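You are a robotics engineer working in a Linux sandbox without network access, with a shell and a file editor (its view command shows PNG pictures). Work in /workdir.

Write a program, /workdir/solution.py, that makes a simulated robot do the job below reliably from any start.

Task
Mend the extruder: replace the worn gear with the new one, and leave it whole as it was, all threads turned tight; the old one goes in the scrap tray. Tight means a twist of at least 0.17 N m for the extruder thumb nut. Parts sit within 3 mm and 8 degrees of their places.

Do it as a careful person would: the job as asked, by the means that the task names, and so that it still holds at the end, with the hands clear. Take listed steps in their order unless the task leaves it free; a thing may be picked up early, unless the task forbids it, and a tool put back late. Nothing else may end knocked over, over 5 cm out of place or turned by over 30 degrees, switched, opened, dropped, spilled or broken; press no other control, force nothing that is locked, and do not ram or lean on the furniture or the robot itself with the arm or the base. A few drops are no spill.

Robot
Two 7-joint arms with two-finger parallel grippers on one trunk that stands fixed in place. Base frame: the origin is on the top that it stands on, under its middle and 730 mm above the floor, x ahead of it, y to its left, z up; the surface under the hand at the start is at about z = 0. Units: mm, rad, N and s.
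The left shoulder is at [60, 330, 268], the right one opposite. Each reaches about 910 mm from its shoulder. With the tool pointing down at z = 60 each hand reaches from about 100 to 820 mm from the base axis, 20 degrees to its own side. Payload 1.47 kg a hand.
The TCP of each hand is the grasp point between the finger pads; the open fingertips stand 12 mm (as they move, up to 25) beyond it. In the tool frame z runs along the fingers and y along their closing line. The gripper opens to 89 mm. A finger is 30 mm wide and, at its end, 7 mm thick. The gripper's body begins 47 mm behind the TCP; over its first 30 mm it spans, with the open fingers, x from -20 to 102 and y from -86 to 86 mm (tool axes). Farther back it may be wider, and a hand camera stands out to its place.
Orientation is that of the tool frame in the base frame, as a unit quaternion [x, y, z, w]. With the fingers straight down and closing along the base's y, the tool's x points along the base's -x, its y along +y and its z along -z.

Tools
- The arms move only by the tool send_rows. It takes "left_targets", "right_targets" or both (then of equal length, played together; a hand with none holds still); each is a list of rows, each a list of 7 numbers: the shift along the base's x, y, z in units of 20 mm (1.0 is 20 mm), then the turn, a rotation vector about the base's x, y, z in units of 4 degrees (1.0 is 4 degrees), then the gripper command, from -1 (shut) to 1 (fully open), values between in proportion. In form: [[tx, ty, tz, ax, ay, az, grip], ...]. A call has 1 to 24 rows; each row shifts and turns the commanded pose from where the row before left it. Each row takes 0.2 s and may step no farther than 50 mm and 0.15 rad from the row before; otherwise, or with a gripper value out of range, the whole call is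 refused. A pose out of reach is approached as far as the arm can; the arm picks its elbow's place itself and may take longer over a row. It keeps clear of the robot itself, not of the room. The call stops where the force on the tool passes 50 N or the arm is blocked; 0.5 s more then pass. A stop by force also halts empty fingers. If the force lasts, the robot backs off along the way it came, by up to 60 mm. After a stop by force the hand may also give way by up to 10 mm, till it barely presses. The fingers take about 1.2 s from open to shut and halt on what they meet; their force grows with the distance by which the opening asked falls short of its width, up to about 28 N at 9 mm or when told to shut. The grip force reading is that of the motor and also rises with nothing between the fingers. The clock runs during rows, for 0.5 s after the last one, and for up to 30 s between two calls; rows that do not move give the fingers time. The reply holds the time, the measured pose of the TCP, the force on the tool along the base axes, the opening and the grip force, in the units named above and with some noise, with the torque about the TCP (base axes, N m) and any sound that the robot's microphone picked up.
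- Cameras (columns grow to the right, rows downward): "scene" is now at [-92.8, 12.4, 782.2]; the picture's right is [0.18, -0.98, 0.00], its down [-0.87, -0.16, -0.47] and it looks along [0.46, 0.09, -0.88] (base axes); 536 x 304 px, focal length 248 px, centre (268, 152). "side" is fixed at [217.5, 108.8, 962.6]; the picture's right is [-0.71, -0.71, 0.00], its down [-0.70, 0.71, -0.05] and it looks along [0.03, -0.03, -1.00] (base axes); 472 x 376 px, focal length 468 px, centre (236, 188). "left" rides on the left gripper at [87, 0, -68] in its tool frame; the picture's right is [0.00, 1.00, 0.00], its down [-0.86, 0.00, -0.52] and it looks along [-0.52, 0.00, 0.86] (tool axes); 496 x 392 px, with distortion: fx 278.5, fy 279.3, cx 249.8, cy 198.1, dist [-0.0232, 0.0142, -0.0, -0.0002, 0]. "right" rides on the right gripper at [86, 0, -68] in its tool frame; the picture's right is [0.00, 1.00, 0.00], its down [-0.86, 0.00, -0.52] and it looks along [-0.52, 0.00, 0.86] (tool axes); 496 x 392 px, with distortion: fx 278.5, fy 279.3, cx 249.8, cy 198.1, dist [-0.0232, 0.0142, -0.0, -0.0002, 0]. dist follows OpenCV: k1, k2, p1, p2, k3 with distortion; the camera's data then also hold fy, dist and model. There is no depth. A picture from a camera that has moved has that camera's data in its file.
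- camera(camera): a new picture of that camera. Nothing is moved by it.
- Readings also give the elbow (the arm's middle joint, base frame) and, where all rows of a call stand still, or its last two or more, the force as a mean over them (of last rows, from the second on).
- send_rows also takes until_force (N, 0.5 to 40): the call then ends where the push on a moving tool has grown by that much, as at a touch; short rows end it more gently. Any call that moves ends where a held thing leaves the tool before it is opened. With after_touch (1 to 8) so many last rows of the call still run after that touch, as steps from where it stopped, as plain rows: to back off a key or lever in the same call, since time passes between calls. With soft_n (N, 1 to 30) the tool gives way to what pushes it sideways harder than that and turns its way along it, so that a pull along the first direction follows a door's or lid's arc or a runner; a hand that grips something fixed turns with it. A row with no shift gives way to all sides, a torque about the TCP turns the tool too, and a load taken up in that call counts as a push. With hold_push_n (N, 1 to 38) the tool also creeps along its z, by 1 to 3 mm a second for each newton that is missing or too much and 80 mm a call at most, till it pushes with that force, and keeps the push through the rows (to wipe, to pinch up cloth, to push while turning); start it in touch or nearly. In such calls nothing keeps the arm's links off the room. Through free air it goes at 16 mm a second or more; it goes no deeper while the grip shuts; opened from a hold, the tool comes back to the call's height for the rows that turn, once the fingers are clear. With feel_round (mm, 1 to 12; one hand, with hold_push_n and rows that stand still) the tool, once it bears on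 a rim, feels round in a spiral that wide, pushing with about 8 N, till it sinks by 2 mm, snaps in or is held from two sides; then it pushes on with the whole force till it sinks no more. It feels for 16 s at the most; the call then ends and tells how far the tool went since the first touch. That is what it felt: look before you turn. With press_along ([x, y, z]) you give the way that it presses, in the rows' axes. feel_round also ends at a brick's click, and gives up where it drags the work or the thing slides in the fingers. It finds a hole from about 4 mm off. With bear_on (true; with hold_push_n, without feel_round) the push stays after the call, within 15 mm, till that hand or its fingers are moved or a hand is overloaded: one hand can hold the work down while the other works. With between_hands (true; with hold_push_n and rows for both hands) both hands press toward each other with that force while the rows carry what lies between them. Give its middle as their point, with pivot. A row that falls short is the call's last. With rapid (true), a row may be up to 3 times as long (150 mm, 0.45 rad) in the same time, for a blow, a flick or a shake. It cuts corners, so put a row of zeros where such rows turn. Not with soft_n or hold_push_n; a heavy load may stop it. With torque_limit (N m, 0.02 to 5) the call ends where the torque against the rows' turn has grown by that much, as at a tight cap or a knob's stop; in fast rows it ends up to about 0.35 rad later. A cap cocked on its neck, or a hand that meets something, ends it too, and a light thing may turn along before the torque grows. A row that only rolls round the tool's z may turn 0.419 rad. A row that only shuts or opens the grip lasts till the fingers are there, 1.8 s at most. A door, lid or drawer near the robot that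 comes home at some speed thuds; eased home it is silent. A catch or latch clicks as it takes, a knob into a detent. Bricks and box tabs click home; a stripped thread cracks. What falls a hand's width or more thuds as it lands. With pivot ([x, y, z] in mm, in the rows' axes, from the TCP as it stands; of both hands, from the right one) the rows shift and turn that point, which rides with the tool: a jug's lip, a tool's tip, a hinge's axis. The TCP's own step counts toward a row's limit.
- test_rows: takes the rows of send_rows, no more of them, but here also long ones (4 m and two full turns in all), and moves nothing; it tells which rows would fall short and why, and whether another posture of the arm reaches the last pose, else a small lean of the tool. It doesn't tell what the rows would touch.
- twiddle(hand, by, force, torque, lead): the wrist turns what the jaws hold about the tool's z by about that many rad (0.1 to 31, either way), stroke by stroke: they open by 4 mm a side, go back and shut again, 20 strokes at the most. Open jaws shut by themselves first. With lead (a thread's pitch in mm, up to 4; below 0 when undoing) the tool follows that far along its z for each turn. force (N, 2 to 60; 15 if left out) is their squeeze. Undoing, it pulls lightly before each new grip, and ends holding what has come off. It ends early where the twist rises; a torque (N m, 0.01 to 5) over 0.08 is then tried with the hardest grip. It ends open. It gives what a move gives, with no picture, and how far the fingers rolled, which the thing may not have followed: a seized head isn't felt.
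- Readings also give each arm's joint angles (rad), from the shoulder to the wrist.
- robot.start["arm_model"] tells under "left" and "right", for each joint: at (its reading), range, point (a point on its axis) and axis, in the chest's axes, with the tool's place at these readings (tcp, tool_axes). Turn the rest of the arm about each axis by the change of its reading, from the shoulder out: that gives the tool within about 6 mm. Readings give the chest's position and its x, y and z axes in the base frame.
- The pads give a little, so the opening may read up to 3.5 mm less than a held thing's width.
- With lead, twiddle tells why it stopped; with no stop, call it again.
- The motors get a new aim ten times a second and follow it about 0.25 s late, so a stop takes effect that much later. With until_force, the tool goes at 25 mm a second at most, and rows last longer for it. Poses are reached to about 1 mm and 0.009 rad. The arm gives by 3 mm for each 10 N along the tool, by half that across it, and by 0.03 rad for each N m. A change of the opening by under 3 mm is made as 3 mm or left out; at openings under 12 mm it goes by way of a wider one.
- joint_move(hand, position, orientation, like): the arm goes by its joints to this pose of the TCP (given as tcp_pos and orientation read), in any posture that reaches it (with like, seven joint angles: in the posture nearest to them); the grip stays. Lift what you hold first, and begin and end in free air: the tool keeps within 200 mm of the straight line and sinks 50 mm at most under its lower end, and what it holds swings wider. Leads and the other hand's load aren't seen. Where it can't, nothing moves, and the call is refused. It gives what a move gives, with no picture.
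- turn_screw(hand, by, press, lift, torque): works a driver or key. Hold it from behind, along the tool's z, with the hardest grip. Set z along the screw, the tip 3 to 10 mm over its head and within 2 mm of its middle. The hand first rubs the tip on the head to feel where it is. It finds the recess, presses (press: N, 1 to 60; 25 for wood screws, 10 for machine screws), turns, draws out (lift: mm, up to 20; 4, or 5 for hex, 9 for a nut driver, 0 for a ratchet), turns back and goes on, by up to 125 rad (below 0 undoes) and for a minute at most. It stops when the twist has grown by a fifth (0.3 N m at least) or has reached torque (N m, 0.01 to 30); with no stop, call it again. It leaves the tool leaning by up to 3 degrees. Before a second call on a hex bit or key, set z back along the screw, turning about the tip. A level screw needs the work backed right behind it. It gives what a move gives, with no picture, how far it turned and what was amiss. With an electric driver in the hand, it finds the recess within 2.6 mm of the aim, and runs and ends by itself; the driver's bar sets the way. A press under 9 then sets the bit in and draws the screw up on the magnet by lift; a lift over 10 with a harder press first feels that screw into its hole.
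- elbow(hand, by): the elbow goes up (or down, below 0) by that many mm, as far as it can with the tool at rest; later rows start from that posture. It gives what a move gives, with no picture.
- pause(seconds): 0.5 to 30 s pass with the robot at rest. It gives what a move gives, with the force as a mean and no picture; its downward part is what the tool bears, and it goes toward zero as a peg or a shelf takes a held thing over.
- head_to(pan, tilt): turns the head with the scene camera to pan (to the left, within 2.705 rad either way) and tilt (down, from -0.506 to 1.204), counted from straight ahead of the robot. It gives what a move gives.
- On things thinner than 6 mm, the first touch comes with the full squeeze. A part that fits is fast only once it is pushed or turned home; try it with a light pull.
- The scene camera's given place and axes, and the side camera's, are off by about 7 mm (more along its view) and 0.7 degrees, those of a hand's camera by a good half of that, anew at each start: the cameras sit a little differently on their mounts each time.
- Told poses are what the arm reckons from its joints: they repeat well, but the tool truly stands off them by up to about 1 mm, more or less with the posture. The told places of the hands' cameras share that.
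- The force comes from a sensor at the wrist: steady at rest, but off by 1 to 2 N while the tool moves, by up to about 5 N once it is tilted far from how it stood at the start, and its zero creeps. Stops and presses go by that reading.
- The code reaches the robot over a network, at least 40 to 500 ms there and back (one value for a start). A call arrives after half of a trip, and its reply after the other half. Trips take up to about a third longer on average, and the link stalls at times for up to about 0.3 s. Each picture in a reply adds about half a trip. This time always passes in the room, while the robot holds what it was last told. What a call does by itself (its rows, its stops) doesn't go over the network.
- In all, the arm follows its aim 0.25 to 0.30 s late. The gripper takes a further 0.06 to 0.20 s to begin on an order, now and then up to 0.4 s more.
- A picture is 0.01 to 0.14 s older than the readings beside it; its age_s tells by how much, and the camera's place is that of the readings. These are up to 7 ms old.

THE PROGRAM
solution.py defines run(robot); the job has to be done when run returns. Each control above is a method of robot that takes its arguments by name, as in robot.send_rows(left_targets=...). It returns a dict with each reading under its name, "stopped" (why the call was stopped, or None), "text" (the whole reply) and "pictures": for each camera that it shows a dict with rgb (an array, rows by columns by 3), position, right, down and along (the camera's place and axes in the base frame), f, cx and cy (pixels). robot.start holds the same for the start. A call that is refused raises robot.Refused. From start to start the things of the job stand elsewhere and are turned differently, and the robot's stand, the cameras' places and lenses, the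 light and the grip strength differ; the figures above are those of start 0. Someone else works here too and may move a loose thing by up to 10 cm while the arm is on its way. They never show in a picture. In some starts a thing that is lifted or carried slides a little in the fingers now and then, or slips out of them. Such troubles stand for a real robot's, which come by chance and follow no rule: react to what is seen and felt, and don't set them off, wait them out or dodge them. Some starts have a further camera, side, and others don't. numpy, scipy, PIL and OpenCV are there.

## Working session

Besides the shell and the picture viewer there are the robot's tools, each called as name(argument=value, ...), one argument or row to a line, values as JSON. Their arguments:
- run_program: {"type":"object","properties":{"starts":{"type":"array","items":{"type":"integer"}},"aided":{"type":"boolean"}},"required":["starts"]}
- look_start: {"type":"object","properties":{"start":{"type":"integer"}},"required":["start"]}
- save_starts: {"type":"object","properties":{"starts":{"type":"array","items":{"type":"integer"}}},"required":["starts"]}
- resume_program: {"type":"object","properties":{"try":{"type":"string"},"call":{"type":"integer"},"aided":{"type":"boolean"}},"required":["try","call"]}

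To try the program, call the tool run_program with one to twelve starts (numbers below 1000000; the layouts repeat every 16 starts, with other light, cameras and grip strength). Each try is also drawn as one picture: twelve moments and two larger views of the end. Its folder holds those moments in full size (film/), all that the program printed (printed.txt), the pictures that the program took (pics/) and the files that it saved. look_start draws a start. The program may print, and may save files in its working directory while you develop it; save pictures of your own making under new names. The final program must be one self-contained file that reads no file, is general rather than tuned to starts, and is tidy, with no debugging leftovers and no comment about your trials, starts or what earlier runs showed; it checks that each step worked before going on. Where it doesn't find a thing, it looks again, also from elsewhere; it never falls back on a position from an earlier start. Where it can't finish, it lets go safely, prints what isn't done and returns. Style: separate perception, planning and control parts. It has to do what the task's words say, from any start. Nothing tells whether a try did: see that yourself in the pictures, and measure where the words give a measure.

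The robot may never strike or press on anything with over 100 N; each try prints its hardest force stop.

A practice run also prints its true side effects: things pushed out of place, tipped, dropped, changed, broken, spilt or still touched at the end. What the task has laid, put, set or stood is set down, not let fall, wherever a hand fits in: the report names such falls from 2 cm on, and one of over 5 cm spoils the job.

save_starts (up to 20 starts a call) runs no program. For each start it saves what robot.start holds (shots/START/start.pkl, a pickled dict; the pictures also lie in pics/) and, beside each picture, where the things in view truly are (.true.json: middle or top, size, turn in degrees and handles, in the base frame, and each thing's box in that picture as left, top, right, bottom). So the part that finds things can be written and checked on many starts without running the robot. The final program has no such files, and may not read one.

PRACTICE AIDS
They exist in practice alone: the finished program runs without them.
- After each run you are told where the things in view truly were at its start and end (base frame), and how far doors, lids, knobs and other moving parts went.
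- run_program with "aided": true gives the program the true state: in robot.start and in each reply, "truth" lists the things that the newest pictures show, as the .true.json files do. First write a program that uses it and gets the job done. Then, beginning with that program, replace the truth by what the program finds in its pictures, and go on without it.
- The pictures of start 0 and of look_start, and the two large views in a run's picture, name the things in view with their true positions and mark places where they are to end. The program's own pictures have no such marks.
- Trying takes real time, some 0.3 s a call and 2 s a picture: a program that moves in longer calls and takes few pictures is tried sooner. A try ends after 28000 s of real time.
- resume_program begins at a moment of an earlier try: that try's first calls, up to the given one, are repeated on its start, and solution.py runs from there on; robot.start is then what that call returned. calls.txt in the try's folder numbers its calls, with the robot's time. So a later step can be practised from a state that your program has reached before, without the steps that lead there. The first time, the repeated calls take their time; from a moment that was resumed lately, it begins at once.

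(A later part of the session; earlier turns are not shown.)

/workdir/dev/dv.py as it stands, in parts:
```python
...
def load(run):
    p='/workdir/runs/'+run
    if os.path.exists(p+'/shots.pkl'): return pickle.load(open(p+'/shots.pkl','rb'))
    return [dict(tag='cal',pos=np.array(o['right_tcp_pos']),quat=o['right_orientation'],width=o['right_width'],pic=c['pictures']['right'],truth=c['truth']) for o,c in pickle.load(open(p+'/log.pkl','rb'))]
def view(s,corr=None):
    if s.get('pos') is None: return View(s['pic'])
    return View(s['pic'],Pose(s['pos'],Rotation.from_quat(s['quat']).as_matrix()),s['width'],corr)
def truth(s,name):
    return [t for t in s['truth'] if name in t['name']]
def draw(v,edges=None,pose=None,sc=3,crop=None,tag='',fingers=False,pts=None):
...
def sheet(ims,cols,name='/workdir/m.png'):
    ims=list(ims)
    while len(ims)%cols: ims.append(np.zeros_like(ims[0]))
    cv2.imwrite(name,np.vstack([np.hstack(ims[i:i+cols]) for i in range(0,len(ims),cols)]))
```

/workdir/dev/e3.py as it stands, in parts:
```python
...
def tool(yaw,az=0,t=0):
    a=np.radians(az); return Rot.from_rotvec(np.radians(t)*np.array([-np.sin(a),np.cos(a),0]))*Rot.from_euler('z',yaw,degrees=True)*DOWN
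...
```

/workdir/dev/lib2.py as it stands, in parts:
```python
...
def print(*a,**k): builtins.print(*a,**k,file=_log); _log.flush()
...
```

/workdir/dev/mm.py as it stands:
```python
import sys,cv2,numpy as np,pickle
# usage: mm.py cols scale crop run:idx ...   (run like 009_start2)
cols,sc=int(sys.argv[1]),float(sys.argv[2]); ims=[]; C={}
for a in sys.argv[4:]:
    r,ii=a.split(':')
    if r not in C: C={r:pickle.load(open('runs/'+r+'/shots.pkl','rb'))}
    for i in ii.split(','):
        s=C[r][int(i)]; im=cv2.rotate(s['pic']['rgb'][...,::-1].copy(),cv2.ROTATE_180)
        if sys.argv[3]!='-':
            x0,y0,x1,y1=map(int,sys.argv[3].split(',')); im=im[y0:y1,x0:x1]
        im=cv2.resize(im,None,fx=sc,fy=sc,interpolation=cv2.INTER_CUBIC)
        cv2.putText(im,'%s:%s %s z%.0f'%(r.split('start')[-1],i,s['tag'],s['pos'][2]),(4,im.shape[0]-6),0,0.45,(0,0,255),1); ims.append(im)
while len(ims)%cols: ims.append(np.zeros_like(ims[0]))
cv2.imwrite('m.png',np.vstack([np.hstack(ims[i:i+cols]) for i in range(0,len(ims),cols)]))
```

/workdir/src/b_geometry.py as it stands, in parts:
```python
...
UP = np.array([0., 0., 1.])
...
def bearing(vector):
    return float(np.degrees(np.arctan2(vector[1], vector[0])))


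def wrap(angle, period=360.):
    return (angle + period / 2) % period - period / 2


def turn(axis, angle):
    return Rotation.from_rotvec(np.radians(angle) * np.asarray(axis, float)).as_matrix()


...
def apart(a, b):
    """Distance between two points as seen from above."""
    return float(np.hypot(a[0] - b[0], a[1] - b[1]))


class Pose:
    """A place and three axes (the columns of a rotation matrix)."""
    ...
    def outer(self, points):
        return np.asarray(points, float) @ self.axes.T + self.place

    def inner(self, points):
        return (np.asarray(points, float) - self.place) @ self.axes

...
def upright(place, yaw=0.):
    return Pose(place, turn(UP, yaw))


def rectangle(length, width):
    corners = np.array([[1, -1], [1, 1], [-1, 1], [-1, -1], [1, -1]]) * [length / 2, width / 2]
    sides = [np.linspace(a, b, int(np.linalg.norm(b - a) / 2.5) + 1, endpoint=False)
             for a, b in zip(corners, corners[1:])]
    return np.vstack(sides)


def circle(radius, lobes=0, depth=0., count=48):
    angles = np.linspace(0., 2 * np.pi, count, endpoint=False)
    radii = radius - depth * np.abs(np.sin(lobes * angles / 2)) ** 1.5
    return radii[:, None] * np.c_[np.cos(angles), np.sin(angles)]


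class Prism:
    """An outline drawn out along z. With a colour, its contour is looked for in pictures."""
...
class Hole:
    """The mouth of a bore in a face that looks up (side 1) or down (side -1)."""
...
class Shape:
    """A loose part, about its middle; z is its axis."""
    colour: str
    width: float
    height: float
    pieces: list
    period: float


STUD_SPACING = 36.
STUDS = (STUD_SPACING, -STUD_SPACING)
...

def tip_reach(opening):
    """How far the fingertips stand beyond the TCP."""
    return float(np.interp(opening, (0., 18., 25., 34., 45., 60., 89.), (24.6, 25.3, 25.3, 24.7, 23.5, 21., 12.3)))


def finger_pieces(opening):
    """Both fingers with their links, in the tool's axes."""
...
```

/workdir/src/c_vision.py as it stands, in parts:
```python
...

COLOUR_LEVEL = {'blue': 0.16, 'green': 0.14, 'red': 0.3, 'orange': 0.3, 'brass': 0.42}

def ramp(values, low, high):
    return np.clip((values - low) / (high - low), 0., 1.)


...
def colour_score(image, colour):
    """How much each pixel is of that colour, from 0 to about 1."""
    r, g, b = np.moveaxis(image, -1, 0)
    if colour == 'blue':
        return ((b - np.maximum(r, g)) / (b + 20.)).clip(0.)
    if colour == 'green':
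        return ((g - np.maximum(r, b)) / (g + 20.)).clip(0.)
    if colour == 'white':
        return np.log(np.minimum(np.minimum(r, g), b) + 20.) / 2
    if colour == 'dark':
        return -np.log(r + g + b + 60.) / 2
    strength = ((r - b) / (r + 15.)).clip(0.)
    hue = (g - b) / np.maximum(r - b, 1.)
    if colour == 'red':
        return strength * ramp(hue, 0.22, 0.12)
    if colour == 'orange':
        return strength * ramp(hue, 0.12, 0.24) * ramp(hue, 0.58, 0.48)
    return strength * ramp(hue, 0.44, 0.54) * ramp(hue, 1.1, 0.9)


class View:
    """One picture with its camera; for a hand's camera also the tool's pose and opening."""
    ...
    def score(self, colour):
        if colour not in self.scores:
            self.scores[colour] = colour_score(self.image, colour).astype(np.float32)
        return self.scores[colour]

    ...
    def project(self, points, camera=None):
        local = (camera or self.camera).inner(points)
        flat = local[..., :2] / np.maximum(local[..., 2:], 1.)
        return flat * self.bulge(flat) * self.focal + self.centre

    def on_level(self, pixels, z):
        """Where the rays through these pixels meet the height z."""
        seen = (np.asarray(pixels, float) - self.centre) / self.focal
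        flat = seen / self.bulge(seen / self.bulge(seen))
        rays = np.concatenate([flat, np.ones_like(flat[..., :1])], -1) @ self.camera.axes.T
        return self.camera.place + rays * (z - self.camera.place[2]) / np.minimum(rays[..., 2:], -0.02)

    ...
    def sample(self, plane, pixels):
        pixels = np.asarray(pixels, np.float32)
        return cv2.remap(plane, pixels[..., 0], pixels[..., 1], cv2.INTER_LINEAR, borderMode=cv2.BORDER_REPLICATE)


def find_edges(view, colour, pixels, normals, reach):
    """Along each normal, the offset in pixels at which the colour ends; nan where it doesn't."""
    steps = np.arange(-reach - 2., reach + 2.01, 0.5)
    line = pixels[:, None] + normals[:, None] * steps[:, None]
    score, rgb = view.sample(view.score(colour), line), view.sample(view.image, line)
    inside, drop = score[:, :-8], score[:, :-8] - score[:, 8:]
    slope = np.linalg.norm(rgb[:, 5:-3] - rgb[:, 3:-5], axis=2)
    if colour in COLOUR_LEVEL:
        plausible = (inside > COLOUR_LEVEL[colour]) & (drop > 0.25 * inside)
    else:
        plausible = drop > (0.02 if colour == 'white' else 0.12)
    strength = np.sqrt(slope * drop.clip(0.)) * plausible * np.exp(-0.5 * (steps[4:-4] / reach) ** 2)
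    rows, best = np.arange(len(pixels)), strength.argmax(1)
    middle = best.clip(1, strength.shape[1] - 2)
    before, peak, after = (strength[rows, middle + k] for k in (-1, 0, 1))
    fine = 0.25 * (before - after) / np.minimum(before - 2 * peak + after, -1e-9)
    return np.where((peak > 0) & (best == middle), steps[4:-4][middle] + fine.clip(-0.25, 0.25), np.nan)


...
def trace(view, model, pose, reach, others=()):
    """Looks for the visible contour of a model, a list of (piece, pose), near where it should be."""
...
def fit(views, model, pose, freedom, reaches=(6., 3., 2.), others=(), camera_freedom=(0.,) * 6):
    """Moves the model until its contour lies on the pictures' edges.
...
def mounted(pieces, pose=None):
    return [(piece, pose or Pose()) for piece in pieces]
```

View /workdir/m.png

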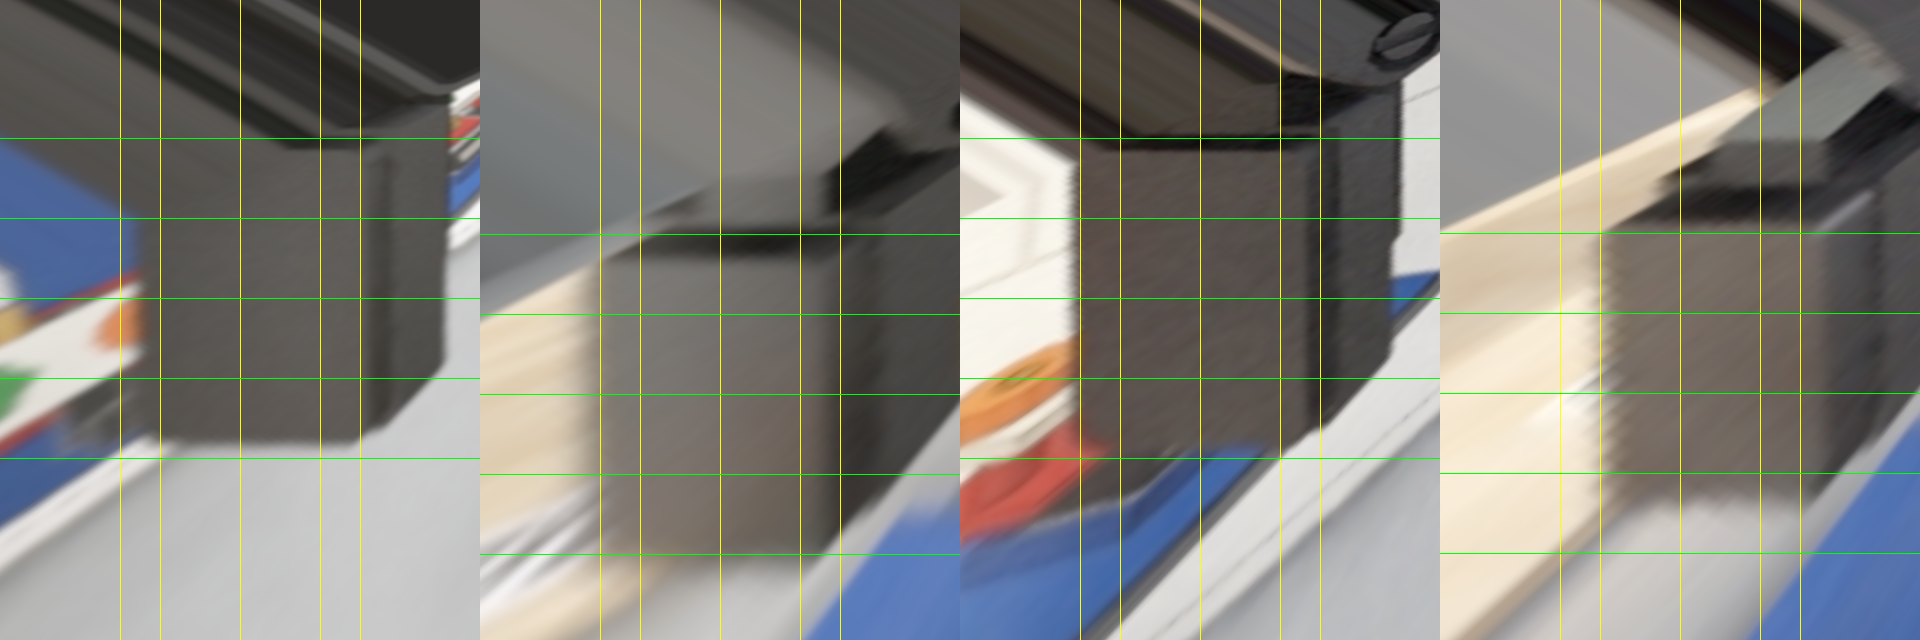

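```bash
cd /workdir; sed -e 's/<[^>]*>//g' -e "s/right joints allow[^|]*|\?//" -e 's/  */ /g' runs/008_start0/log.txt | cut -c1-175 | awk 'NR<=24 || (NR>=42 && NR<=100)'
```

```text
[-0.951, -0.269, 0.026, 2.025, 0.003, 1.384, 1.428] [44.9, 307.0, 564.0]
pull t 9.1 [278.9 126.8 118.2] e [-0.1 -0.2 -2.8] y-90 q7 -0.38 F [ 1.3 2.9 -6.2] T [ 0.08 -0.02 0. ] w 24.8 
pull t 9.9 [278.9 126.7 118.2] e [-0.1 -0.3 -3.8] y-90 q7 -0.38 F [ 1.9 3.9 -8.3] T [ 0.13 -0.02 0. ] w 24.8 
pull t 10.7 [278.6 126. 118.2] e [-0.4 -1. -4.8] y-90 q7 -0.38 F [ 1.9 3.6 -9.5] T [0.08 0. 0. ] w 24.8 
pull t 11.4 [278.3 125.5 118.1] e [-0.7 -1.5 -5.9] y-90 q7 -0.38 F [ 2.1 2.4 -10.5] T [ 0.11 -0.02 -0.01] w 24.8 
pull t 12.2 [278.1 125.9 125. ] e [-0.9 -1.1 0. ] y-90 q7 -0.38 F [-1.6 -6.4 -2.5] T [-0.26 0.07 0. ] w 24.8 heard: pop 
down t 17.4 [399.5 39.7 28.2] e [-0.5 -0.3 0. ] y-90 q7 -0.67 F [ 0.1 -0.1 0.4] T [ 0.03 -0.01 0. ] w 24.8 stopped in row 5: touch; 
at nut t 25.7 [277.5 89.6 117.5] e [-0.5 -0.4 0. ] y-259 q7 2.49 F [0.1 0. 0. ] T [0. 0. 0.] w 35.1 
loosen t 28.3 [277.7 89.6 117.5] e [-0.3 -0.4 -0.1] y-229 q7 1.97 F [ 0.2 -0.3 0. ] T [0.01 0.04 0.01] w 24.1 
un0 t 31.2 [278.1 89.7 118.1] e [ 0.1 -0.3 -0.2] y41 q7 -2.67 F [ 1.1 0. -3. ] T [ 0.03 -0.01 0.02] w 23.7 
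un1 t 39.0 [278.6 90.3 119. ] e [ 0.6 0.3 -0.2] y41 q7 -2.66 F [ 2.8 -0.1 -0.6] T [ 0.05 -0.01 -0.02] w 24.1 
un2 t 46.6 [277.9 89.8 120.7] e [-0.1 -0.2 0.7] y41 q7 -2.67 F [ 1. -0.3 -2.9] T [ 0.05 0.02 -0.01] w 24.1 
un3 t 54.4 [278.1 90. 122. ] e [0.1 0. 1.2] y41 q7 -2.67 F [ 3.7 0.9 -4.4] T [-0.07 -0.03 0.02] w 23.7 
un4 t 62.5 [277.9 89.9 123.3] e [-0.1 -0.1 1.7] y41 q7 -2.67 F [ 1.4 -0.5 -3.5] T [0.02 0.03 0.02] w 24.1 
un5 t 70.3 [278.3 90. 124.7] e [0.3 0. 2.2] y41 q7 -2.68 F [ 0.6 -0.3 -0.9] T [-0.06 0.03 0. ] w 23.7 
try t 71.4 [278.3 90. 124.7] e [0.3 0. 0. ] y41 q7 -2.68 F [ 0.4 -0.2 -0.6] T [-0.03 0.05 0.02] w 23.7 stopped in row 2: touch; 
un6 t 79.7 [278.4 89.9 125.4] e [ 0.4 -0.1 -0.1] y41 q7 -2.68 F [ 3. 0.9 -3.8] T [-0.02 -0.16 -0.02] w 23.7 
try t 81.0 [277.1 89.3 125.5] e [-0.9 -0.7 0. ] y41 q7 -2.68 F [-1.2 -3.1 -0.4] T [ 0.04 0.08 -0.02] w 23.7 stopped in row 2: touch; 
un7 t 88.8 [278. 90.3 127.4] e [0. 0.3 1.1] y41 q7 -2.68 F [ 0.1 -0.6 -0.4] T [0. 0.08 0. ] w 23.7 
try t 89.8 [277.7 90.2 129.6] e [-0.3 0.2 0.3] y41 q7 -2.68 F [ 0.2 -0.5 -0.4] T [0.07 0.02 0. ] w 23.7 
down t 95.5 [399.7 85.1 31.6] e [-0.3 0.1 0. ] y-90 q7 -0.61 F [ 0.4 -0.4 0. ] T [0.03 0.06 0.01] w 23.7 stopped in row 5: touch; 
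at nut t 103.5 [278.1 160.7 117.7] e [ 0.1 -0.3 0.2] y-253 q7 2.40 F [ 0.1 -0.1 -0.5] T [0.01 0.01 0. ] w 35.1 
loosen t 106.1 [278.3 160.9 117.6] e [ 0.3 -0.1 0. ] y-223 q7 1.90 F [ 0. -1. 0.9] T [0. 0.05 0.02] w 24.1 
un0 t 109.1 [277.4 160.7 118.3] e [-0.6 -0.3 -0. ] y47 q7 -2.56 F [-1.9 -0.2 -1.1] T [ 0.01 0. -0.02] w 24.1 
pull t 203.3 [277.1 124.7 96.7] e [ 0.1 -0.3 -1.3] y-91 q7 -0.31 F [ 0.7 -0.5 -1.1] T [0.04 0.09 0. ] w 18.1 
off t 205.1 [276.6 125.1 149.4] e [-0.4 0.1 -0.6] y-91 q7 -0.35 F [ 0.5 -0.1 -0.9] T [0.01 0.06 0. ] w 18.1 
down t 211.0 [ 402.5 -144.2 48.8] e [ 0.5 -0.2 0. ] y-90 q7 -1.06 F [ 0.6 -0.2 0.2] T [0.02 0.09 0. ] w 18.1 stopped in row 5: touch; 
new gear t 218.4 [335.1 -51.9 44.7] e [ 0.1 0.1 -0.3] y-90 q7 -0.74 F [ 0.4 -0.2 -0.5] T [0.04 0.05 0. ] w 16.6 
above t 222.3 [277.8 125.4 140.4] e [0.8 0.4 0.4] y-91 q7 -0.34 F [ 0.7 0. -0.9] T [0.01 0.1 0. ] w 16.6 
touch t 227.0 [277.7 125.8 93.7] e [0.7 0.8 0. ] y-91 q7 -0.30 F [ 0.6 -0.4 -0.2] T [0.03 0.1 0. ] w 16.6 stopped in row 21: touch; 
push t 228.5 [277.7 125.9 93.7] e [0.7 0.9 0. ] y-91 q7 -0.30 F [ 0.8 0. -0.2] T [0.03 0.09 0. ] w 16.6 stopped in row 4: touch; 
push t 229.7 [277.7 125.8 93.7] e [0.7 0.8 0. ] y-91 q7 -0.30 F [ 0.5 -0.4 0.2] T [ 0.02 0.08 -0.01] w 16.6 stopped in row 3: touch; 
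push t 231.1 [277.7 125.8 93.7] e [0.7 0.8 0. ] y-91 q7 -0.30 F [ 0.6 -0.3 -0.2] T [ 0.03 0.09 -0.01] w 16.6 stopped in row 4: touch; 
cover t 238.4 [401.8 210.2 26.3] e [ 0.8 0.2 -0.2] y-90 q7 -0.39 F [ 0.5 0. -0.7] T [-0.01 0.07 0. ] w 34.0 
touch t 244.9 [277.6 125.4 111.8] e [0.6 0.4 0. ] y-91 q7 -0.30 F [ 0.9 -0.3 0. ] T [0.03 0.13 0. ] w 34.0 stopped in row 11: touch; 
feel t 247.9 [277.8 124.4 105.8] e [0. 0. 0.] y-91 q7 -0.30 F [ 0.4 -0.2 0.5] T [0. 0.08 0. ] w 34.0 the right tool went since the first touch: [-0.2, -0.9, -5.8] | stopped in
push t 249.2 [277.7 125.3 105.6] e [-0.1 0.9 0. ] y-91 q7 -0.30 F [ 0.7 0.2 -0.1] T [ 0.03 0.1 -0.01] w 34.0 stopped in row 3: touch; 
nut t 255.6 [399.3 86.8 29.7] e [-0.7 0.8 0.2] y-90 q7 -0.50 F [ 0.6 0.2 -0.5] T [-0.03 0.08 0. ] w 23.7 
touch t 262.3 [276.1 89. 124. ] e [-0.3 -0. 0. ] y29 q7 -2.45 F [ 0.5 -1.9 0.8] T [-0.06 0.12 -0.02] w 23.7 stopped in row 8: touch; 
press t 263.1 [276.1 89. 124. ] e [-0.3 -0. 1.2] y29 q7 -2.45 F [ 0.1 -4.1 2.9] T [-0.09 0.13 0. ] w 23.7 
on0 t 267.7 [276.4 88.8 122.9] e [ 0. -0.2 0.9] y-271 q7 2.70 F [ 1.4 -4. 5. ] T [-0.17 0.14 0.02] w 23.7 
on1 t 276.8 [276.5 89.4 121.1] e [ 0.1 0.4 -0. ] y-271 q7 2.71 F [ 0.3 -1.3 2.4] T [0.01 0.13 0.02] w 23.7 
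on2 t 285.2 [276.3 89.1 119.4] e [-0.1 0.1 -0.9] y-271 q7 2.71 F [ 0.7 -2.5 0.3] T [-0.02 0. 0.01] w 23.7 
on3 t 294.1 [276.3 89.2 118.1] e [-0.1 0.2 -1.4] y-271 q7 2.72 F [ 0. -3.3 0.9] T [-0.01 0.02 0.02] w 23.7 
on4 t 302.5 [276.5 89.3 116.6] e [ 0.1 0.3 -2.1] y-271 q7 2.70 F [ 0.7 -0.1 -0.6] T [-0.02 0.11 -0.03] w 24.1 
on5 t 317.0 [276.5 89.7 115.4] e [ 0.1 0.7 -2.4] y-271 q7 2.70 F [ 0.8 0.8 -0.8] T [ 0. 0.07 -0.02] w 24.1 
on6 t 333.1 [276.4 90. 115.1] e [ 0. 1. -1.9] y-271 q7 2.69 F [ 2.1 1.3 -0.7] T [ 0.02 0.11 -0.03] w 23.7 
on7 t 341.3 [275.7 89.4 116. ] e [-0.7 0.4 0. ] y-33 q7 -1.36 F [ 0.3 -0.1 -0.7] T [ 0.01 0.1 -0.19] w 23.7 stopped in row 10: the torque grew by the amount asked; the command
tighten t 342.1 [275.7 89.4 116. ] e [-0.7 0.4 0. ] y-34 q7 -1.36 F [ 0.2 -1.1 0. ] T [-0.04 0.1 0.14] w 23.7 
tighten t 342.9 [275.7 89.4 116. ] e [-0.7 0.4 0. ] y-35 q7 -1.34 F [ 0.2 -1.3 0.5] T [-0.08 0.05 0.2 ] w 23.7 
tighten t 343.7 [275.7 89.4 116. ] e [-0.7 0.4 0. ] y-36 q7 -1.32 F [ 0.9 0.8 -0.9] T [0. 0.05 0.27] w 23.7 
nut t 350.8 [399.7 130.7 29.3] e [-0.3 0.7 -0.2] y-90 q7 -0.47 F [ 0.6 0.3 -0.2] T [-0.04 0.07 0. ] w 24.1 
touch t 357.6 [277.1 160.9 123. ] e [-0.5 -0.1 0. ] y36 q7 -2.37 F [ 0.9 0. -1.2] T [-0.04 0.08 0. ] w 24.1 stopped in row 8: touch; 
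press t 358.3 [277.1 160.9 123. ] e [-0.5 -0.1 1.2] y36 q7 -2.37 F [ 0.5 -1. 1.9] T [-0.09 0.11 0. ] w 24.1 
on0 t 363.0 [277.4 160.8 122.2] e [-0.2 -0.2 1.2] y-264 q7 2.61 F [ 0.6 -2.6 3.2] T [-0.03 -0.02 0.03] w 23.7 
on1 t 371.8 [277.4 161.3 120.2] e [-0.2 0.3 0.1] y-264 q7 2.61 F [-0.3 -1.2 2.1] T [-0.04 0.06 0.02] w 24.1 
on2 t 380.7 [277.3 160.8 118.9] e [-0.3 -0.2 -0.4] y-264 q7 2.62 F [ 1.4 -3.2 0.7] T [-0.02 -0.09 0.01] w 24.1 
on3 t 389.2 [277.4 161.1 117.6] e [-0.2 0.1 -0.9] y-264 q7 2.62 F [ 1.5 -0.5 2.2] T [-0.09 0.13 0.02] w 24.1 
on4 t 398.8 [277.5 161.4 116.1] e [-0.1 0.4 -1.6] y-264 q7 2.60 F [ 0.5 0.1 -0.3] T [ 0. 0.07 -0.02] w 24.1 
on5 t 413.3 [277.3 161.3 114.8] e [-0.3 0.3 -2. ] y-264 q7 2.60 F [ 1.2 1.6 -0.3] T [-0.03 0.1 -0.03] w 23.7 
on6 t 428.6 [277.4 161.8 115.1] e [-0.2 0.8 -0.9] y-264 q7 2.59 F [ 0.9 1.5 -0.2] T [-0.02 0.06 -0.02] w 23.7 
on7 t 437.0 [277. 161.3 115.8] e [-0.6 0.3 0. ] y-29 q7 -1.28 F [ 0.5 2.2 -0.5] T [-0.13 0.05 -0.15] w 23.7 stopped in row 10: the torque grew by the amount asked; the command
tighten t 437.8 [277. 161.3 115.8] e [-0.6 0.3 0. ] y-30 q7 -1.28 F [ 0.7 1. -0.6] T [-0.15 0.03 0.15] w 23.7 
tighten t 438.6 [277. 161.3 115.8] e [-0.6 0.3 0. ] y-31 q7 -1.26 F [ 0.5 -0.5 0.5] T [-0.11 0.1 0.22] w 23.7 
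tighten t 439.4 [277. 161.3 115.8] e [-0.6 0.3 0. ] y-32 q7 -1.25 F [0.6 0.1 0.1] T [-0.19 0.1 0.26] w 23.7 
spinner t 446.5 [398.2 40.7 27.6] e [-0.8 0.7 -0.4] y-90 q7 -0.57 F [ 0.2 -0.2 -0.2] T [0.02 0.03 0. ] w 24.8 
touch t 452.1 [276.6 125.7 118.6] e [-0.4 0.7 0. ] y-91 q7 -0.30 F [0.5 0.1 0.2] T [-0.03 0.08 0.01] w 24.4 stopped in row 11: touch; 
push t 453.9 [276.7 125.8 118.7] e [-0.3 0.8 0. ] y-91 q7 -0.30 F [0.6 0.4 0.4] T [-0.04 0.07 0. ] w 24.4 stopped in row 6: touch; 
push t 456.1 [276.6 125.7 118.5] e [-0.4 0.7 0. ] y-91 q7 -0.30 F [0.7 0.1 0.4] T [0. 0.09 0. ] w 24.4 stopped in row 8: touch; 
push t 458.8 [276.8 126. 117. ] e [-0.2 1. 0. ] y-91 q7 -0.30 F [1. 0. 0.1] T [0.06 0.2 0.03] w 24.4 heard: snap | stopped in row 9: touch; 
```

```bash
cd /workdir; python3 - <<'E'
p='src/b_geometry.py'; s=open(p).read()
s=s.replace("** 1.5\n","** 1.2\n")
a=s.index("STUD_SPACING = 36."); b=s.index("def tip_reach")
s=s[:a]+'''STUDS = (36., -36.)
SPINNER = Shape('green', 25., 25., 15., 60., [Prism(circle(13., 6, 1.8), -7.5, 7.5, 'green')])
NUT = Shape('orange', 25., 25., 13., 30., [Prism(circle(12.5, 12, 0.9, 72), -3.6, 6.4, 'orange'), Hole(3., 6.4)])
COVER = Shape('white', 92., 34., 8., 180., [Prism(rectangle(92., 34.2), -4., 4., 'white')]
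              + [Hole(3.3, 4., at=(x, 0.)) for x in (0., *STUDS)])
NEW_GEAR = Shape('brass', 18., 18., 20., 0., [Prism(circle(9.), -10., 10., 'brass'), Hole(2.6, 10.), Hole(2.6, -10., -1)])
WORN_GEAR = Shape('dark', 18., 18., 20., 0., [Prism(circle(9.), -10., 10., 'dark')])
TRAY = Shape('red', 100., 80., 22., 180., [Prism(rectangle(100., 80.), -11., 11., 'red')])

BASE = Prism(rectangle(130.2, 100.2), 11., 12., 'blue')
LEVER_KNOB = np.array([-17., -39., 76.])
EXTRUDER = [BASE,
            Prism(rectangle(90.5, 44.4), 53.7, 57.7, 'red'),
            Prism(rectangle(52., 52.), 12., 24.),
            Prism(rectangle(43., 43.), 24., 54.),
            Prism(rectangle(14., 68.), 58., 64., at=(-17., -14.)),
            Prism(rectangle(12., 16.), 58., 76., at=LEVER_KNOB[:2]),
            Prism(rectangle(6., 30.), 61., 68., at=(-7., 28.)),
            *[Prism(circle(3.), 58., 99., at=(x, 0.)) for x in (0., *STUDS)],
            *[Prism(circle(5.5), 58., 80., at=(x, 0.)) for x in STUDS]]


'''+s[b:]
s=s.replace('''    colour: str
    width: float
    height: float
    pieces: list
    period: float
''','''    colour: str
    length: float
    width: float
    height: float
    period: float
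    pieces: list
''').replace('"""A loose part, about its middle; z is its axis."""','"""A loose thing about its middle; it looks the same again after a turn by period about its z."""')
open(p,'w').write(s)
p='src/c_vision.py'; s=open(p).read()
s=s.replace('''def find_edges(''','''    def plan(self, plane, z):
        """A picture plane redrawn on the map's grid at height z, and the cells that it covers."""
        clear = np.ones(self.image.shape[:2], np.uint8)
        for piece in finger_pieces(self.opening) if self.tool is not None else ():
            corners = np.vstack([np.c_[piece.outline, np.full(len(piece.outline), h)] for h in (piece.bottom, piece.top)])
            cv2.fillConvexPoly(clear, cv2.convexHull(self.project(self.tool.outer(corners)).astype(np.int32)), 0)
        clear = cv2.erode(clear, np.ones((9, 9), np.uint8), borderValue=0)
        pixels = self.project(GRID + z * UP)
        return self.sample(plane, pixels), self.sample(clear, pixels) > 0


def find_edges(''').replace("borderMode=cv2.BORDER_REPLICATE)\n\n\n    def plan","borderMode=cv2.BORDER_REPLICATE)\n\n    def plan")
s=s.replace("COLOUR_LEVEL = {","""CELL = 2.
GRID = np.stack(np.broadcast_arrays(np.arange(20., 680., CELL)[:, None], np.arange(-420., 520., CELL), 0.), -1)
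COLOUR_LEVEL = {""")
s+='''

def scan(view, colour, z, length, width, allowed=True, most=4):
    """The places at height z that look most like a patch of that colour and size: (score, pose)."""
    plane = view.score(colour)
    if colour in COLOUR_LEVEL:
        plane = ramp(plane, 0.9 * COLOUR_LEVEL[colour], 1.4 * COLOUR_LEVEL[colour])
        plane = ramp(view.score(colour), 0.42, 0.56) if colour == 'orange' else plane
    else:
        plane = plane * (8. if colour == 'white' else 2.)
    plan, seen = view.plan(plane.astype(np.float32), z)
    plan = np.where(seen, plan, np.median(plan[seen]) if seen.any() else 0.).astype(np.float32)
    rim = 0.15 * width + 6.
    steps = np.arange(-(size := int(np.hypot(length, width) / 2 / CELL + rim / CELL + 2)), size + 1) * CELL
    offsets = np.stack(np.broadcast_arrays(steps[:, None], steps, 0.), -1)
    yaws = np.arange(0., 180., 6.) if length > width else [0.]
    scores = []
    for yaw in yaws:
        beyond = (np.abs(offsets @ turn(UP, yaw))[..., :2] - [length / 2, width / 2]).max(-1)
        inside, around = beyond < 0, (beyond >= 0) & (beyond < rim)
        scores.append(cv2.filter2D(plan, -1, (inside / inside.sum() - around / around.sum()).astype(np.float32)))
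    best, which = np.max(scores, 0) * allowed, np.argmax(scores, 0)
    found = []
    while len(found) < most and best.max() > 0.15:
        cell = np.unravel_index(best.argmax(), best.shape)
        found.append((float(best[cell]), upright(GRID[cell] + z * UP, yaws[which[cell]])))
        best[np.linalg.norm(GRID - GRID[cell], axis=-1) < 0.9 * width] = 0.
    return found
'''
open(p,'w').write(s)
E
cat > dev/t3.py <<'E'
exec(open('/workdir/dev/dv.py').read())
import json
for k in range(16):
    d=pickle.load(open(f'/workdir/shots/{k}/start.pkl','rb')); v=View(d['pictures']['scene'])
    T=json.load(open(f'/workdir/shots/{k}/pics/000_scene.true.json')); T=T.get('things',T)
    out=''
    t0=time.time()
    for name,col,z,l,w in (('motor','blue',12,130,100),('scrap tray','red',25,100,80),('new gear','brass',16,20,20)):
        t=[t for t in T if name in t['name']]; c=scan(v,col,z,l,w,most=3)
        out+=' | '+name[:5]+' '+' '.join('%.2f:%s'%(s,('OK%.0f/%.0f'%(apart(p.place,t[0]['centre']),wrap(p.yaw-t[0]['yaw'],180)) if t and apart(p.place,t[0]['centre'])<30 else '(%d,%d)'%tuple(p.place[:2]))) for s,p in c)
    print(k,out,'%.1f'%(time.time()-t0))
E
python3 dev/t3.py;  python3 dev/mm.py 6 3 195,90,300,215 008_start0:14,15,16,17,22,23 008_start12:14,15,16,17,18,19
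```

```text
0  | motor 0.51:OK18/0 0.37:(558,-2) 0.36:(526,182) | scrap 0.91:OK20/2 0.15:(540,184) | new g 0.55:OK18/-71 0.28:(380,-288) 0.18:(398,-290) 0.6
1  | motor 0.51:OK3/0 0.37:(568,-18) 0.37:(532,168) | scrap 0.91:OK8/2 0.16:(292,136) 0.16:(552,168) | new g 0.57:OK10/2 0.31:(392,-304) 0.5
2  | motor 0.52:OK1/0 0.40:(566,-26) 0.36:(538,162) | scrap 0.91:OK3/3 0.16:(548,162) | new g 0.19:OK5/2 0.5
3  | motor 0.51:OK14/1 0.38:(564,16) 0.35:(504,200) | scrap 0.92:OK7/5 | new g 0.66:OK3/-17 0.27:(398,-316) 0.5
4  | motor 0.50:OK17/-1 0.38:(554,-6) 0.36:(516,182) | scrap 0.92:OK11/0 0.15:(528,184) | new g 0.42:OK12/-25 0.5
5  | motor 0.51:OK6/0 0.38:(534,166) 0.38:(562,-22) | scrap 0.88:OK5/3 | new g 0.25:OK4/-14 0.20:(384,-304) 0.5
6  | motor 0.46:OK4/1 0.38:(538,-8) 0.34:(578,186) | scrap 0.92:OK7/0 | new g 0.45:OK5/-26 0.16:(400,-310) 0.5
7  | motor 0.51:OK20/0 0.37:(548,-6) 0.35:(514,180) | scrap 0.91:OK21/-2 | new g 0.35:OK18/-5 0.26:(374,-288) 0.5
8  | motor 0.51:OK9/0 0.38:(548,160) 0.36:(582,-32) | scrap 0.89:OK17/0 0.18:(564,162) | new g 0.65:OK17/-35 0.5
9  | motor 0.51:OK1/0 0.38:(562,-22) 0.34:(528,166) | scrap 0.92:OK9/-1 | new g 0.63:OK6/47 0.5
10  | motor 0.51:OK6/0 0.37:(566,18) 0.35:(538,156) | scrap 0.90:OK4/2 | new g 0.35:OK7/54 0.6
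11  | motor 0.48:OK12/2 0.39:(574,138) 0.34:(584,-50) | scrap 0.90:OK10/3 0.16:(576,138) | new g 0.31:OK6/52 0.24:(388,-318) 0.5
12  | motor 0.51:OK7/0 0.37:(560,-20) 0.35:(526,166) | scrap 0.89:OK5/1 | new g 0.21:(386,-306) 0.19:OK1/64 0.5
13  | motor 0.52:OK19/0 0.36:(550,146) 0.35:(578,-52) | scrap 0.81:OK24/1 0.16:(560,150) | new g 0.35:OK21/24 0.5
14  | motor 0.53:OK12/1 0.35:(546,176) 0.26:(624,38) | scrap 0.90:OK7/-3 | new g 0.34:OK8/44 0.22:(400,-308) 0.5
15  | motor 0.47:OK19/-1 0.41:(600,114) 0.34:(628,-22) | scrap 0.89:OK22/-2 | new g 0.43:OK22/-75 0.15:(420,-320) 0.5
```

View /workdir/m.png

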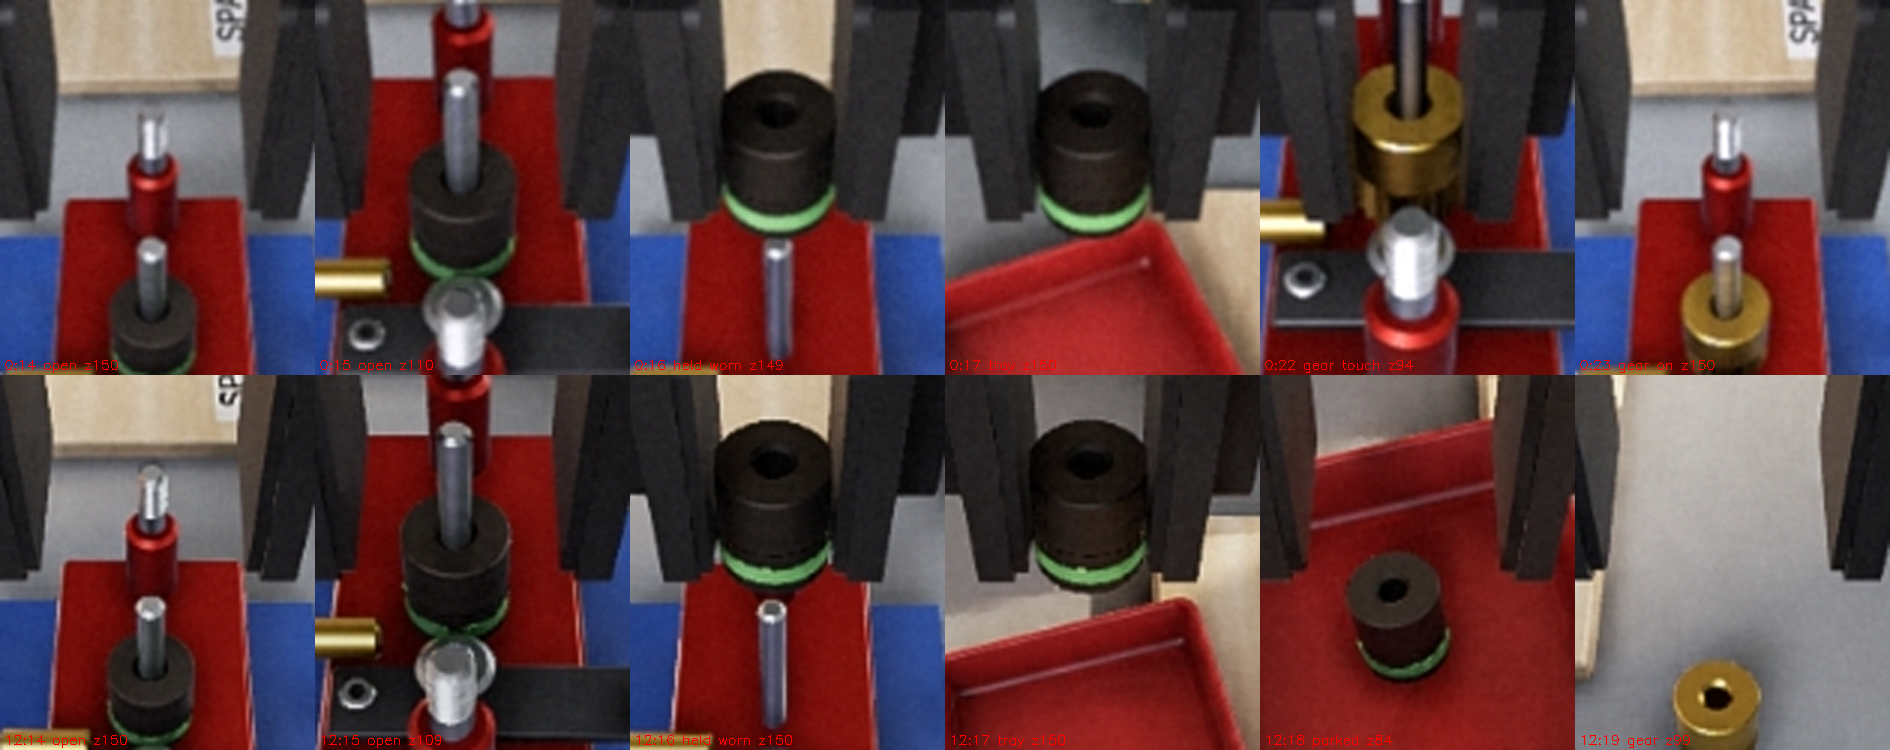

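```bash
cd /workdir; sed -i 's/return -np.log(r + g + b + 60.) \/ 2/return -np.log(np.maximum(np.maximum(r, g), b) + 20.) \/ 2/' src/c_vision.py
cat > dev/cal.py <<'E'
exec(open('/workdir/dev/dv.py').read())
def whole():
    return mounted(EXTRUDER)+mounted(COVER.pieces[:1],Pose((0,0,84)))+mounted(SPINNER.pieces,Pose((0,0,97.5)))+sum([mounted(NUT.pieces,Pose((x,0,94.5))) for x in STUDS],[])
def calib(r):
    S=load(r); n=5 if r.startswith('007') else 3 if r.startswith('009') else 2
    V=[view(s) for s in S[:n]]; t=truth(S[0],'motor')[0]; p=upright([*t['centre'][:2],0],t['yaw'])
    return S,fit(V,whole(),p,(5,5,1,.3,.3,3),(12,8,5,3,2,2),camera_freedom=(4,4,4,.5,.5,.5)),t
if __name__=='__main__':
    C={}
    for r in sorted(os.listdir('runs')):
        if r[:3] in('007','008','009'):
            S,f,t=calib(r); C[r]=(f.correction.place,f.correction.axes,f.pose.place,f.pose.axes)
            print(r,f.pose.place-[*t['centre'][:2],0],'%.2f'%(f.pose.yaw-t['yaw']),'sup %.2f'%f.support,f.correction.place,Rotation.from_matrix(f.correction.axes).as_rotvec(degrees=True))
    pickle.dump(C,open('dev/cal.pkl','wb'))
E
python3 dev/cal.py
cat > dev/t4.py <<'E'
exec(open('/workdir/dev/dv.py').read())
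C=pickle.load(open('dev/cal.pkl','rb'))
ims=[]
for r in sorted(C):
    if r[:3]!='009': continue
    S=load(r); corr=Pose(*C[r][:2]); V=[view(s,corr) for s in S[3:5]]; t=truth(S[4],'new gear')[0]
    c=scan(V[1],'brass',14,20,20)[0]; t0=time.time()
    res=[]
    for z in (10,19):
      for name,ax in [('up',np.eye(3))]+[('ly%d'%a,turn(UP,a)@turn([0,1,0],90)) for a in range(0,180,45)]:
        p=Pose(V[1].on_level(V[1].project(c[1].place),z),ax)
        f=fit(V,mounted(NEW_GEAR.pieces),p,(4,4,4)+((0,0,0) if name=='up' else (20,0,0)),(8,5,3,2))
        res.append((f.count*(2*f.support-1),name,f))
    res.sort(key=lambda a:-a[0]); f=res[0][2]
    print(r,'%.2f'%c[0],t['centre'],t['tilt'],f.pose.place,[(int(a),n,round(g.support,2)) for a,n,g in res[:4]],'%.1f'%(time.time()-t0))
    row=[]
    for v in V:
        eye=f.pose.inner(v.camera.place); a=bearing(eye)+np.arange(-70,70.1,1.); z=np.arange(10,-10.1,-.16)
        P=np.stack(np.broadcast_arrays(8.6*np.cos(np.radians(a)),8.6*np.sin(np.radians(a)),z[:,None]),-1)
        row.append(np.uint8(v.sample(v.image,v.project(f.pose.outer(P))).clip(0,255))[...,::-1])
    u,w=V[1].project(f.pose.place); u,w=495-u,391-w
    ims.append(np.hstack(row+[cv2.resize(draw(V[1],trace(V[1],mounted(NEW_GEAR.pieces),f.pose,2),f.pose,4,(u-32,w-32,u+32,w+32)),(126,126))]))
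sheet([cv2.resize(i,None,fx=1.5,fy=1.5) for i in ims],3)
E
python3 dev/t4.py
```

```text
007_start12 [ 1.03 -0.48 -0.17] -0.29 sup 0.98 [-1.49 -0.75 -3.9 ] [0.11 0.12 0.1 ]
007_start14 [-0.13 -0.95  0.13] 0.09 sup 0.96 [0.71 1.56 3.52] [0.09 0.47 0.28]
007_start15 [1.21 0.41 0.21] -0.53 sup 0.98 [2.56 6.12 7.5 ] [-0.31 -0.09 -0.12]
007_start6 [-0.74  0.45  0.48] -0.29 sup 0.98 [-1.37  0.07  8.51] [0.09 0.3  0.22]
008_start0 [ 0.54 -1.31 -0.38] -0.10 sup 0.95 [-0.28  2.42 -5.6 ] [-0.05  0.11  0.07]
008_start12 [ 1.71 -2.24 -0.16] -0.25 sup 0.98 [-0.98  0.05 -3.05] [-0.05  0.15  0.12]
008_start14 [-1.13  1.1   0.15] 0.05 sup 0.99 [ 0.78 -0.09  2.84] [0.22 0.32 0.19]
009_start1 [-1.71  1.45 -0.11] -0.02 sup 0.98 [-5.8   1.18 -1.36] [ 0.25 -0.17  0.04]
009_start11 [ 0.46 -0.05 -0.13] 0.17 sup 0.97 [ 1.81 -2.   -3.76] [-0.34 -0.06 -0.07]
009_start13 [-0.5   1.3   0.38] 0.12 sup 0.95 [-0.92  2.35  8.52] [-0.19  0.17  0.13]
009_start14 [ 0.05 -0.92  0.16] 0.06 sup 0.97 [0.8  1.32 3.69] [0.06 0.42 0.25]
009_start2 [-2.24 -0.96 -0.06] 0.27 sup 0.97 [-3.28  0.5  -0.71] [0.18 0.21 0.21]
009_start3 [ 0.74 -0.22  0.49] 0.44 sup 0.98 [-4.23 -0.57  8.92] [0.06 0.29 0.28]
009_start4 [-0.53 -0.74 -0.12] -0.37 sup 0.96 [ 1.97  1.14 -1.45] [-0.29  0.28  0.11]
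009_start5 [ 0.73 -0.28 -0.35] -0.11 sup 0.97 [-2.09  3.86 -4.15] [-0.24  0.31  0.23]
009_start6 [-0.73  0.31  0.45] -0.20 sup 0.97 [-1.36 -0.12  8.31] [0.03 0.28 0.19]
009_start7 [-1.28 -1.15 -0.12] 0.40 sup 0.96 [1.03 4.67 0.58] [-0.17  0.39  0.22]
009_start8 [0.57 1.02 0.01] -0.52 sup 0.96 [ 0.14 -0.61 -0.09] [-0.06  0.11  0.04]
009_start9 [-1.4  -0.45 -0.2 ] 0.39 sup 0.97 [ 2.03 -0.48 -4.12] [0.09 0.56 0.3 ]
009_start1 0.71 [401.0, -57.0, 19.0] 0 [399.64 -56.19  18.77] [(192, 'up', 0.99), (182, 'up', 0.96), (41, 'ly90', 0.61), (19, 'ly90', 0.55)] 0.5
009_start11 0.65 [431.0, -110.0, 10.0] 0 [ 431.36 -110.18    8.03] [(196, 'up', 1.0), (179, 'up', 0.96), (0, 'ly90', 0.5), (-2, 'ly45', 0.49)] 0.5
009_start13 0.69 [337.0, 4.0, 10.0] 0 [336.37   5.17  11.32] [(138, 'up', 0.85), (50, 'ly90', 0.65), (22, 'up', 0.56), (2, 'ly90', 0.51)] 0.5
009_start14 0.67 [200.0, -38.0, 10.0] 0 [199.72 -40.62   7.83] [(196, 'up', 1.0), (196, 'up', 1.0), (18, 'ly90', 0.55), (10, 'ly90', 0.53)] 0.5
009_start2 0.64 [342.0, 3.0, 8.0] 90 [340.88   1.37   8.85] [(164, 'ly90', 0.98), (152, 'ly90', 0.94), (63, 'up', 0.66), (59, 'up', 0.65)] 0.5
009_start3 0.73 [393.0, -148.0, 19.0] 0 [ 393.4  -149.09   16.51] [(190, 'up', 0.98), (190, 'up', 0.98), (27, 'ly90', 0.57), (12, 'ly90', 0.53)] 0.5
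009_start4 0.69 [372.0, -1.0, 10.0] 0 [371.24  -2.85   7.69] [(184, 'up', 0.97), (184, 'up', 0.97), (50, 'ly90', 0.63), (28, 'ly45', 0.58)] 0.5
009_start5 0.79 [228.0, 11.0, 8.0] 90 [229.19   9.34   7.21] [(172, 'ly90', 1.0), (166, 'ly135', 0.98), (152, 'ly90', 0.94), (150, 'ly135', 0.94)] 0.5
009_start6 0.75 [244.0, -21.0, 19.0] 0 [243.57 -22.04  15.57] [(196, 'up', 1.0), (196, 'up', 1.0), (53, 'ly90', 0.64), (49, 'ly90', 0.63)] 0.5
009_start7 0.72 [253.0, 4.0, 8.0] 90 [252.14   3.33   8.91] [(172, 'ly90', 1.0), (158, 'ly90', 0.96), (67, 'up', 0.67), (58, 'up', 0.65)] 0.5
009_start8 0.73 [311.0, -34.0, 19.0] 0 [311.55 -34.71  16.47] [(188, 'up', 0.98), (182, 'up', 0.96), (26, 'ly90', 0.57), (19, 'ly0', 0.57)] 0.5
009_start9 0.74 [311.0, -40.0, 19.0] 0 [309.74 -42.04  14.99] [(194, 'up', 0.99), (194, 'up', 0.99), (48, 'ly90', 0.62), (31, 'ly90', 0.58)] 0.5
```

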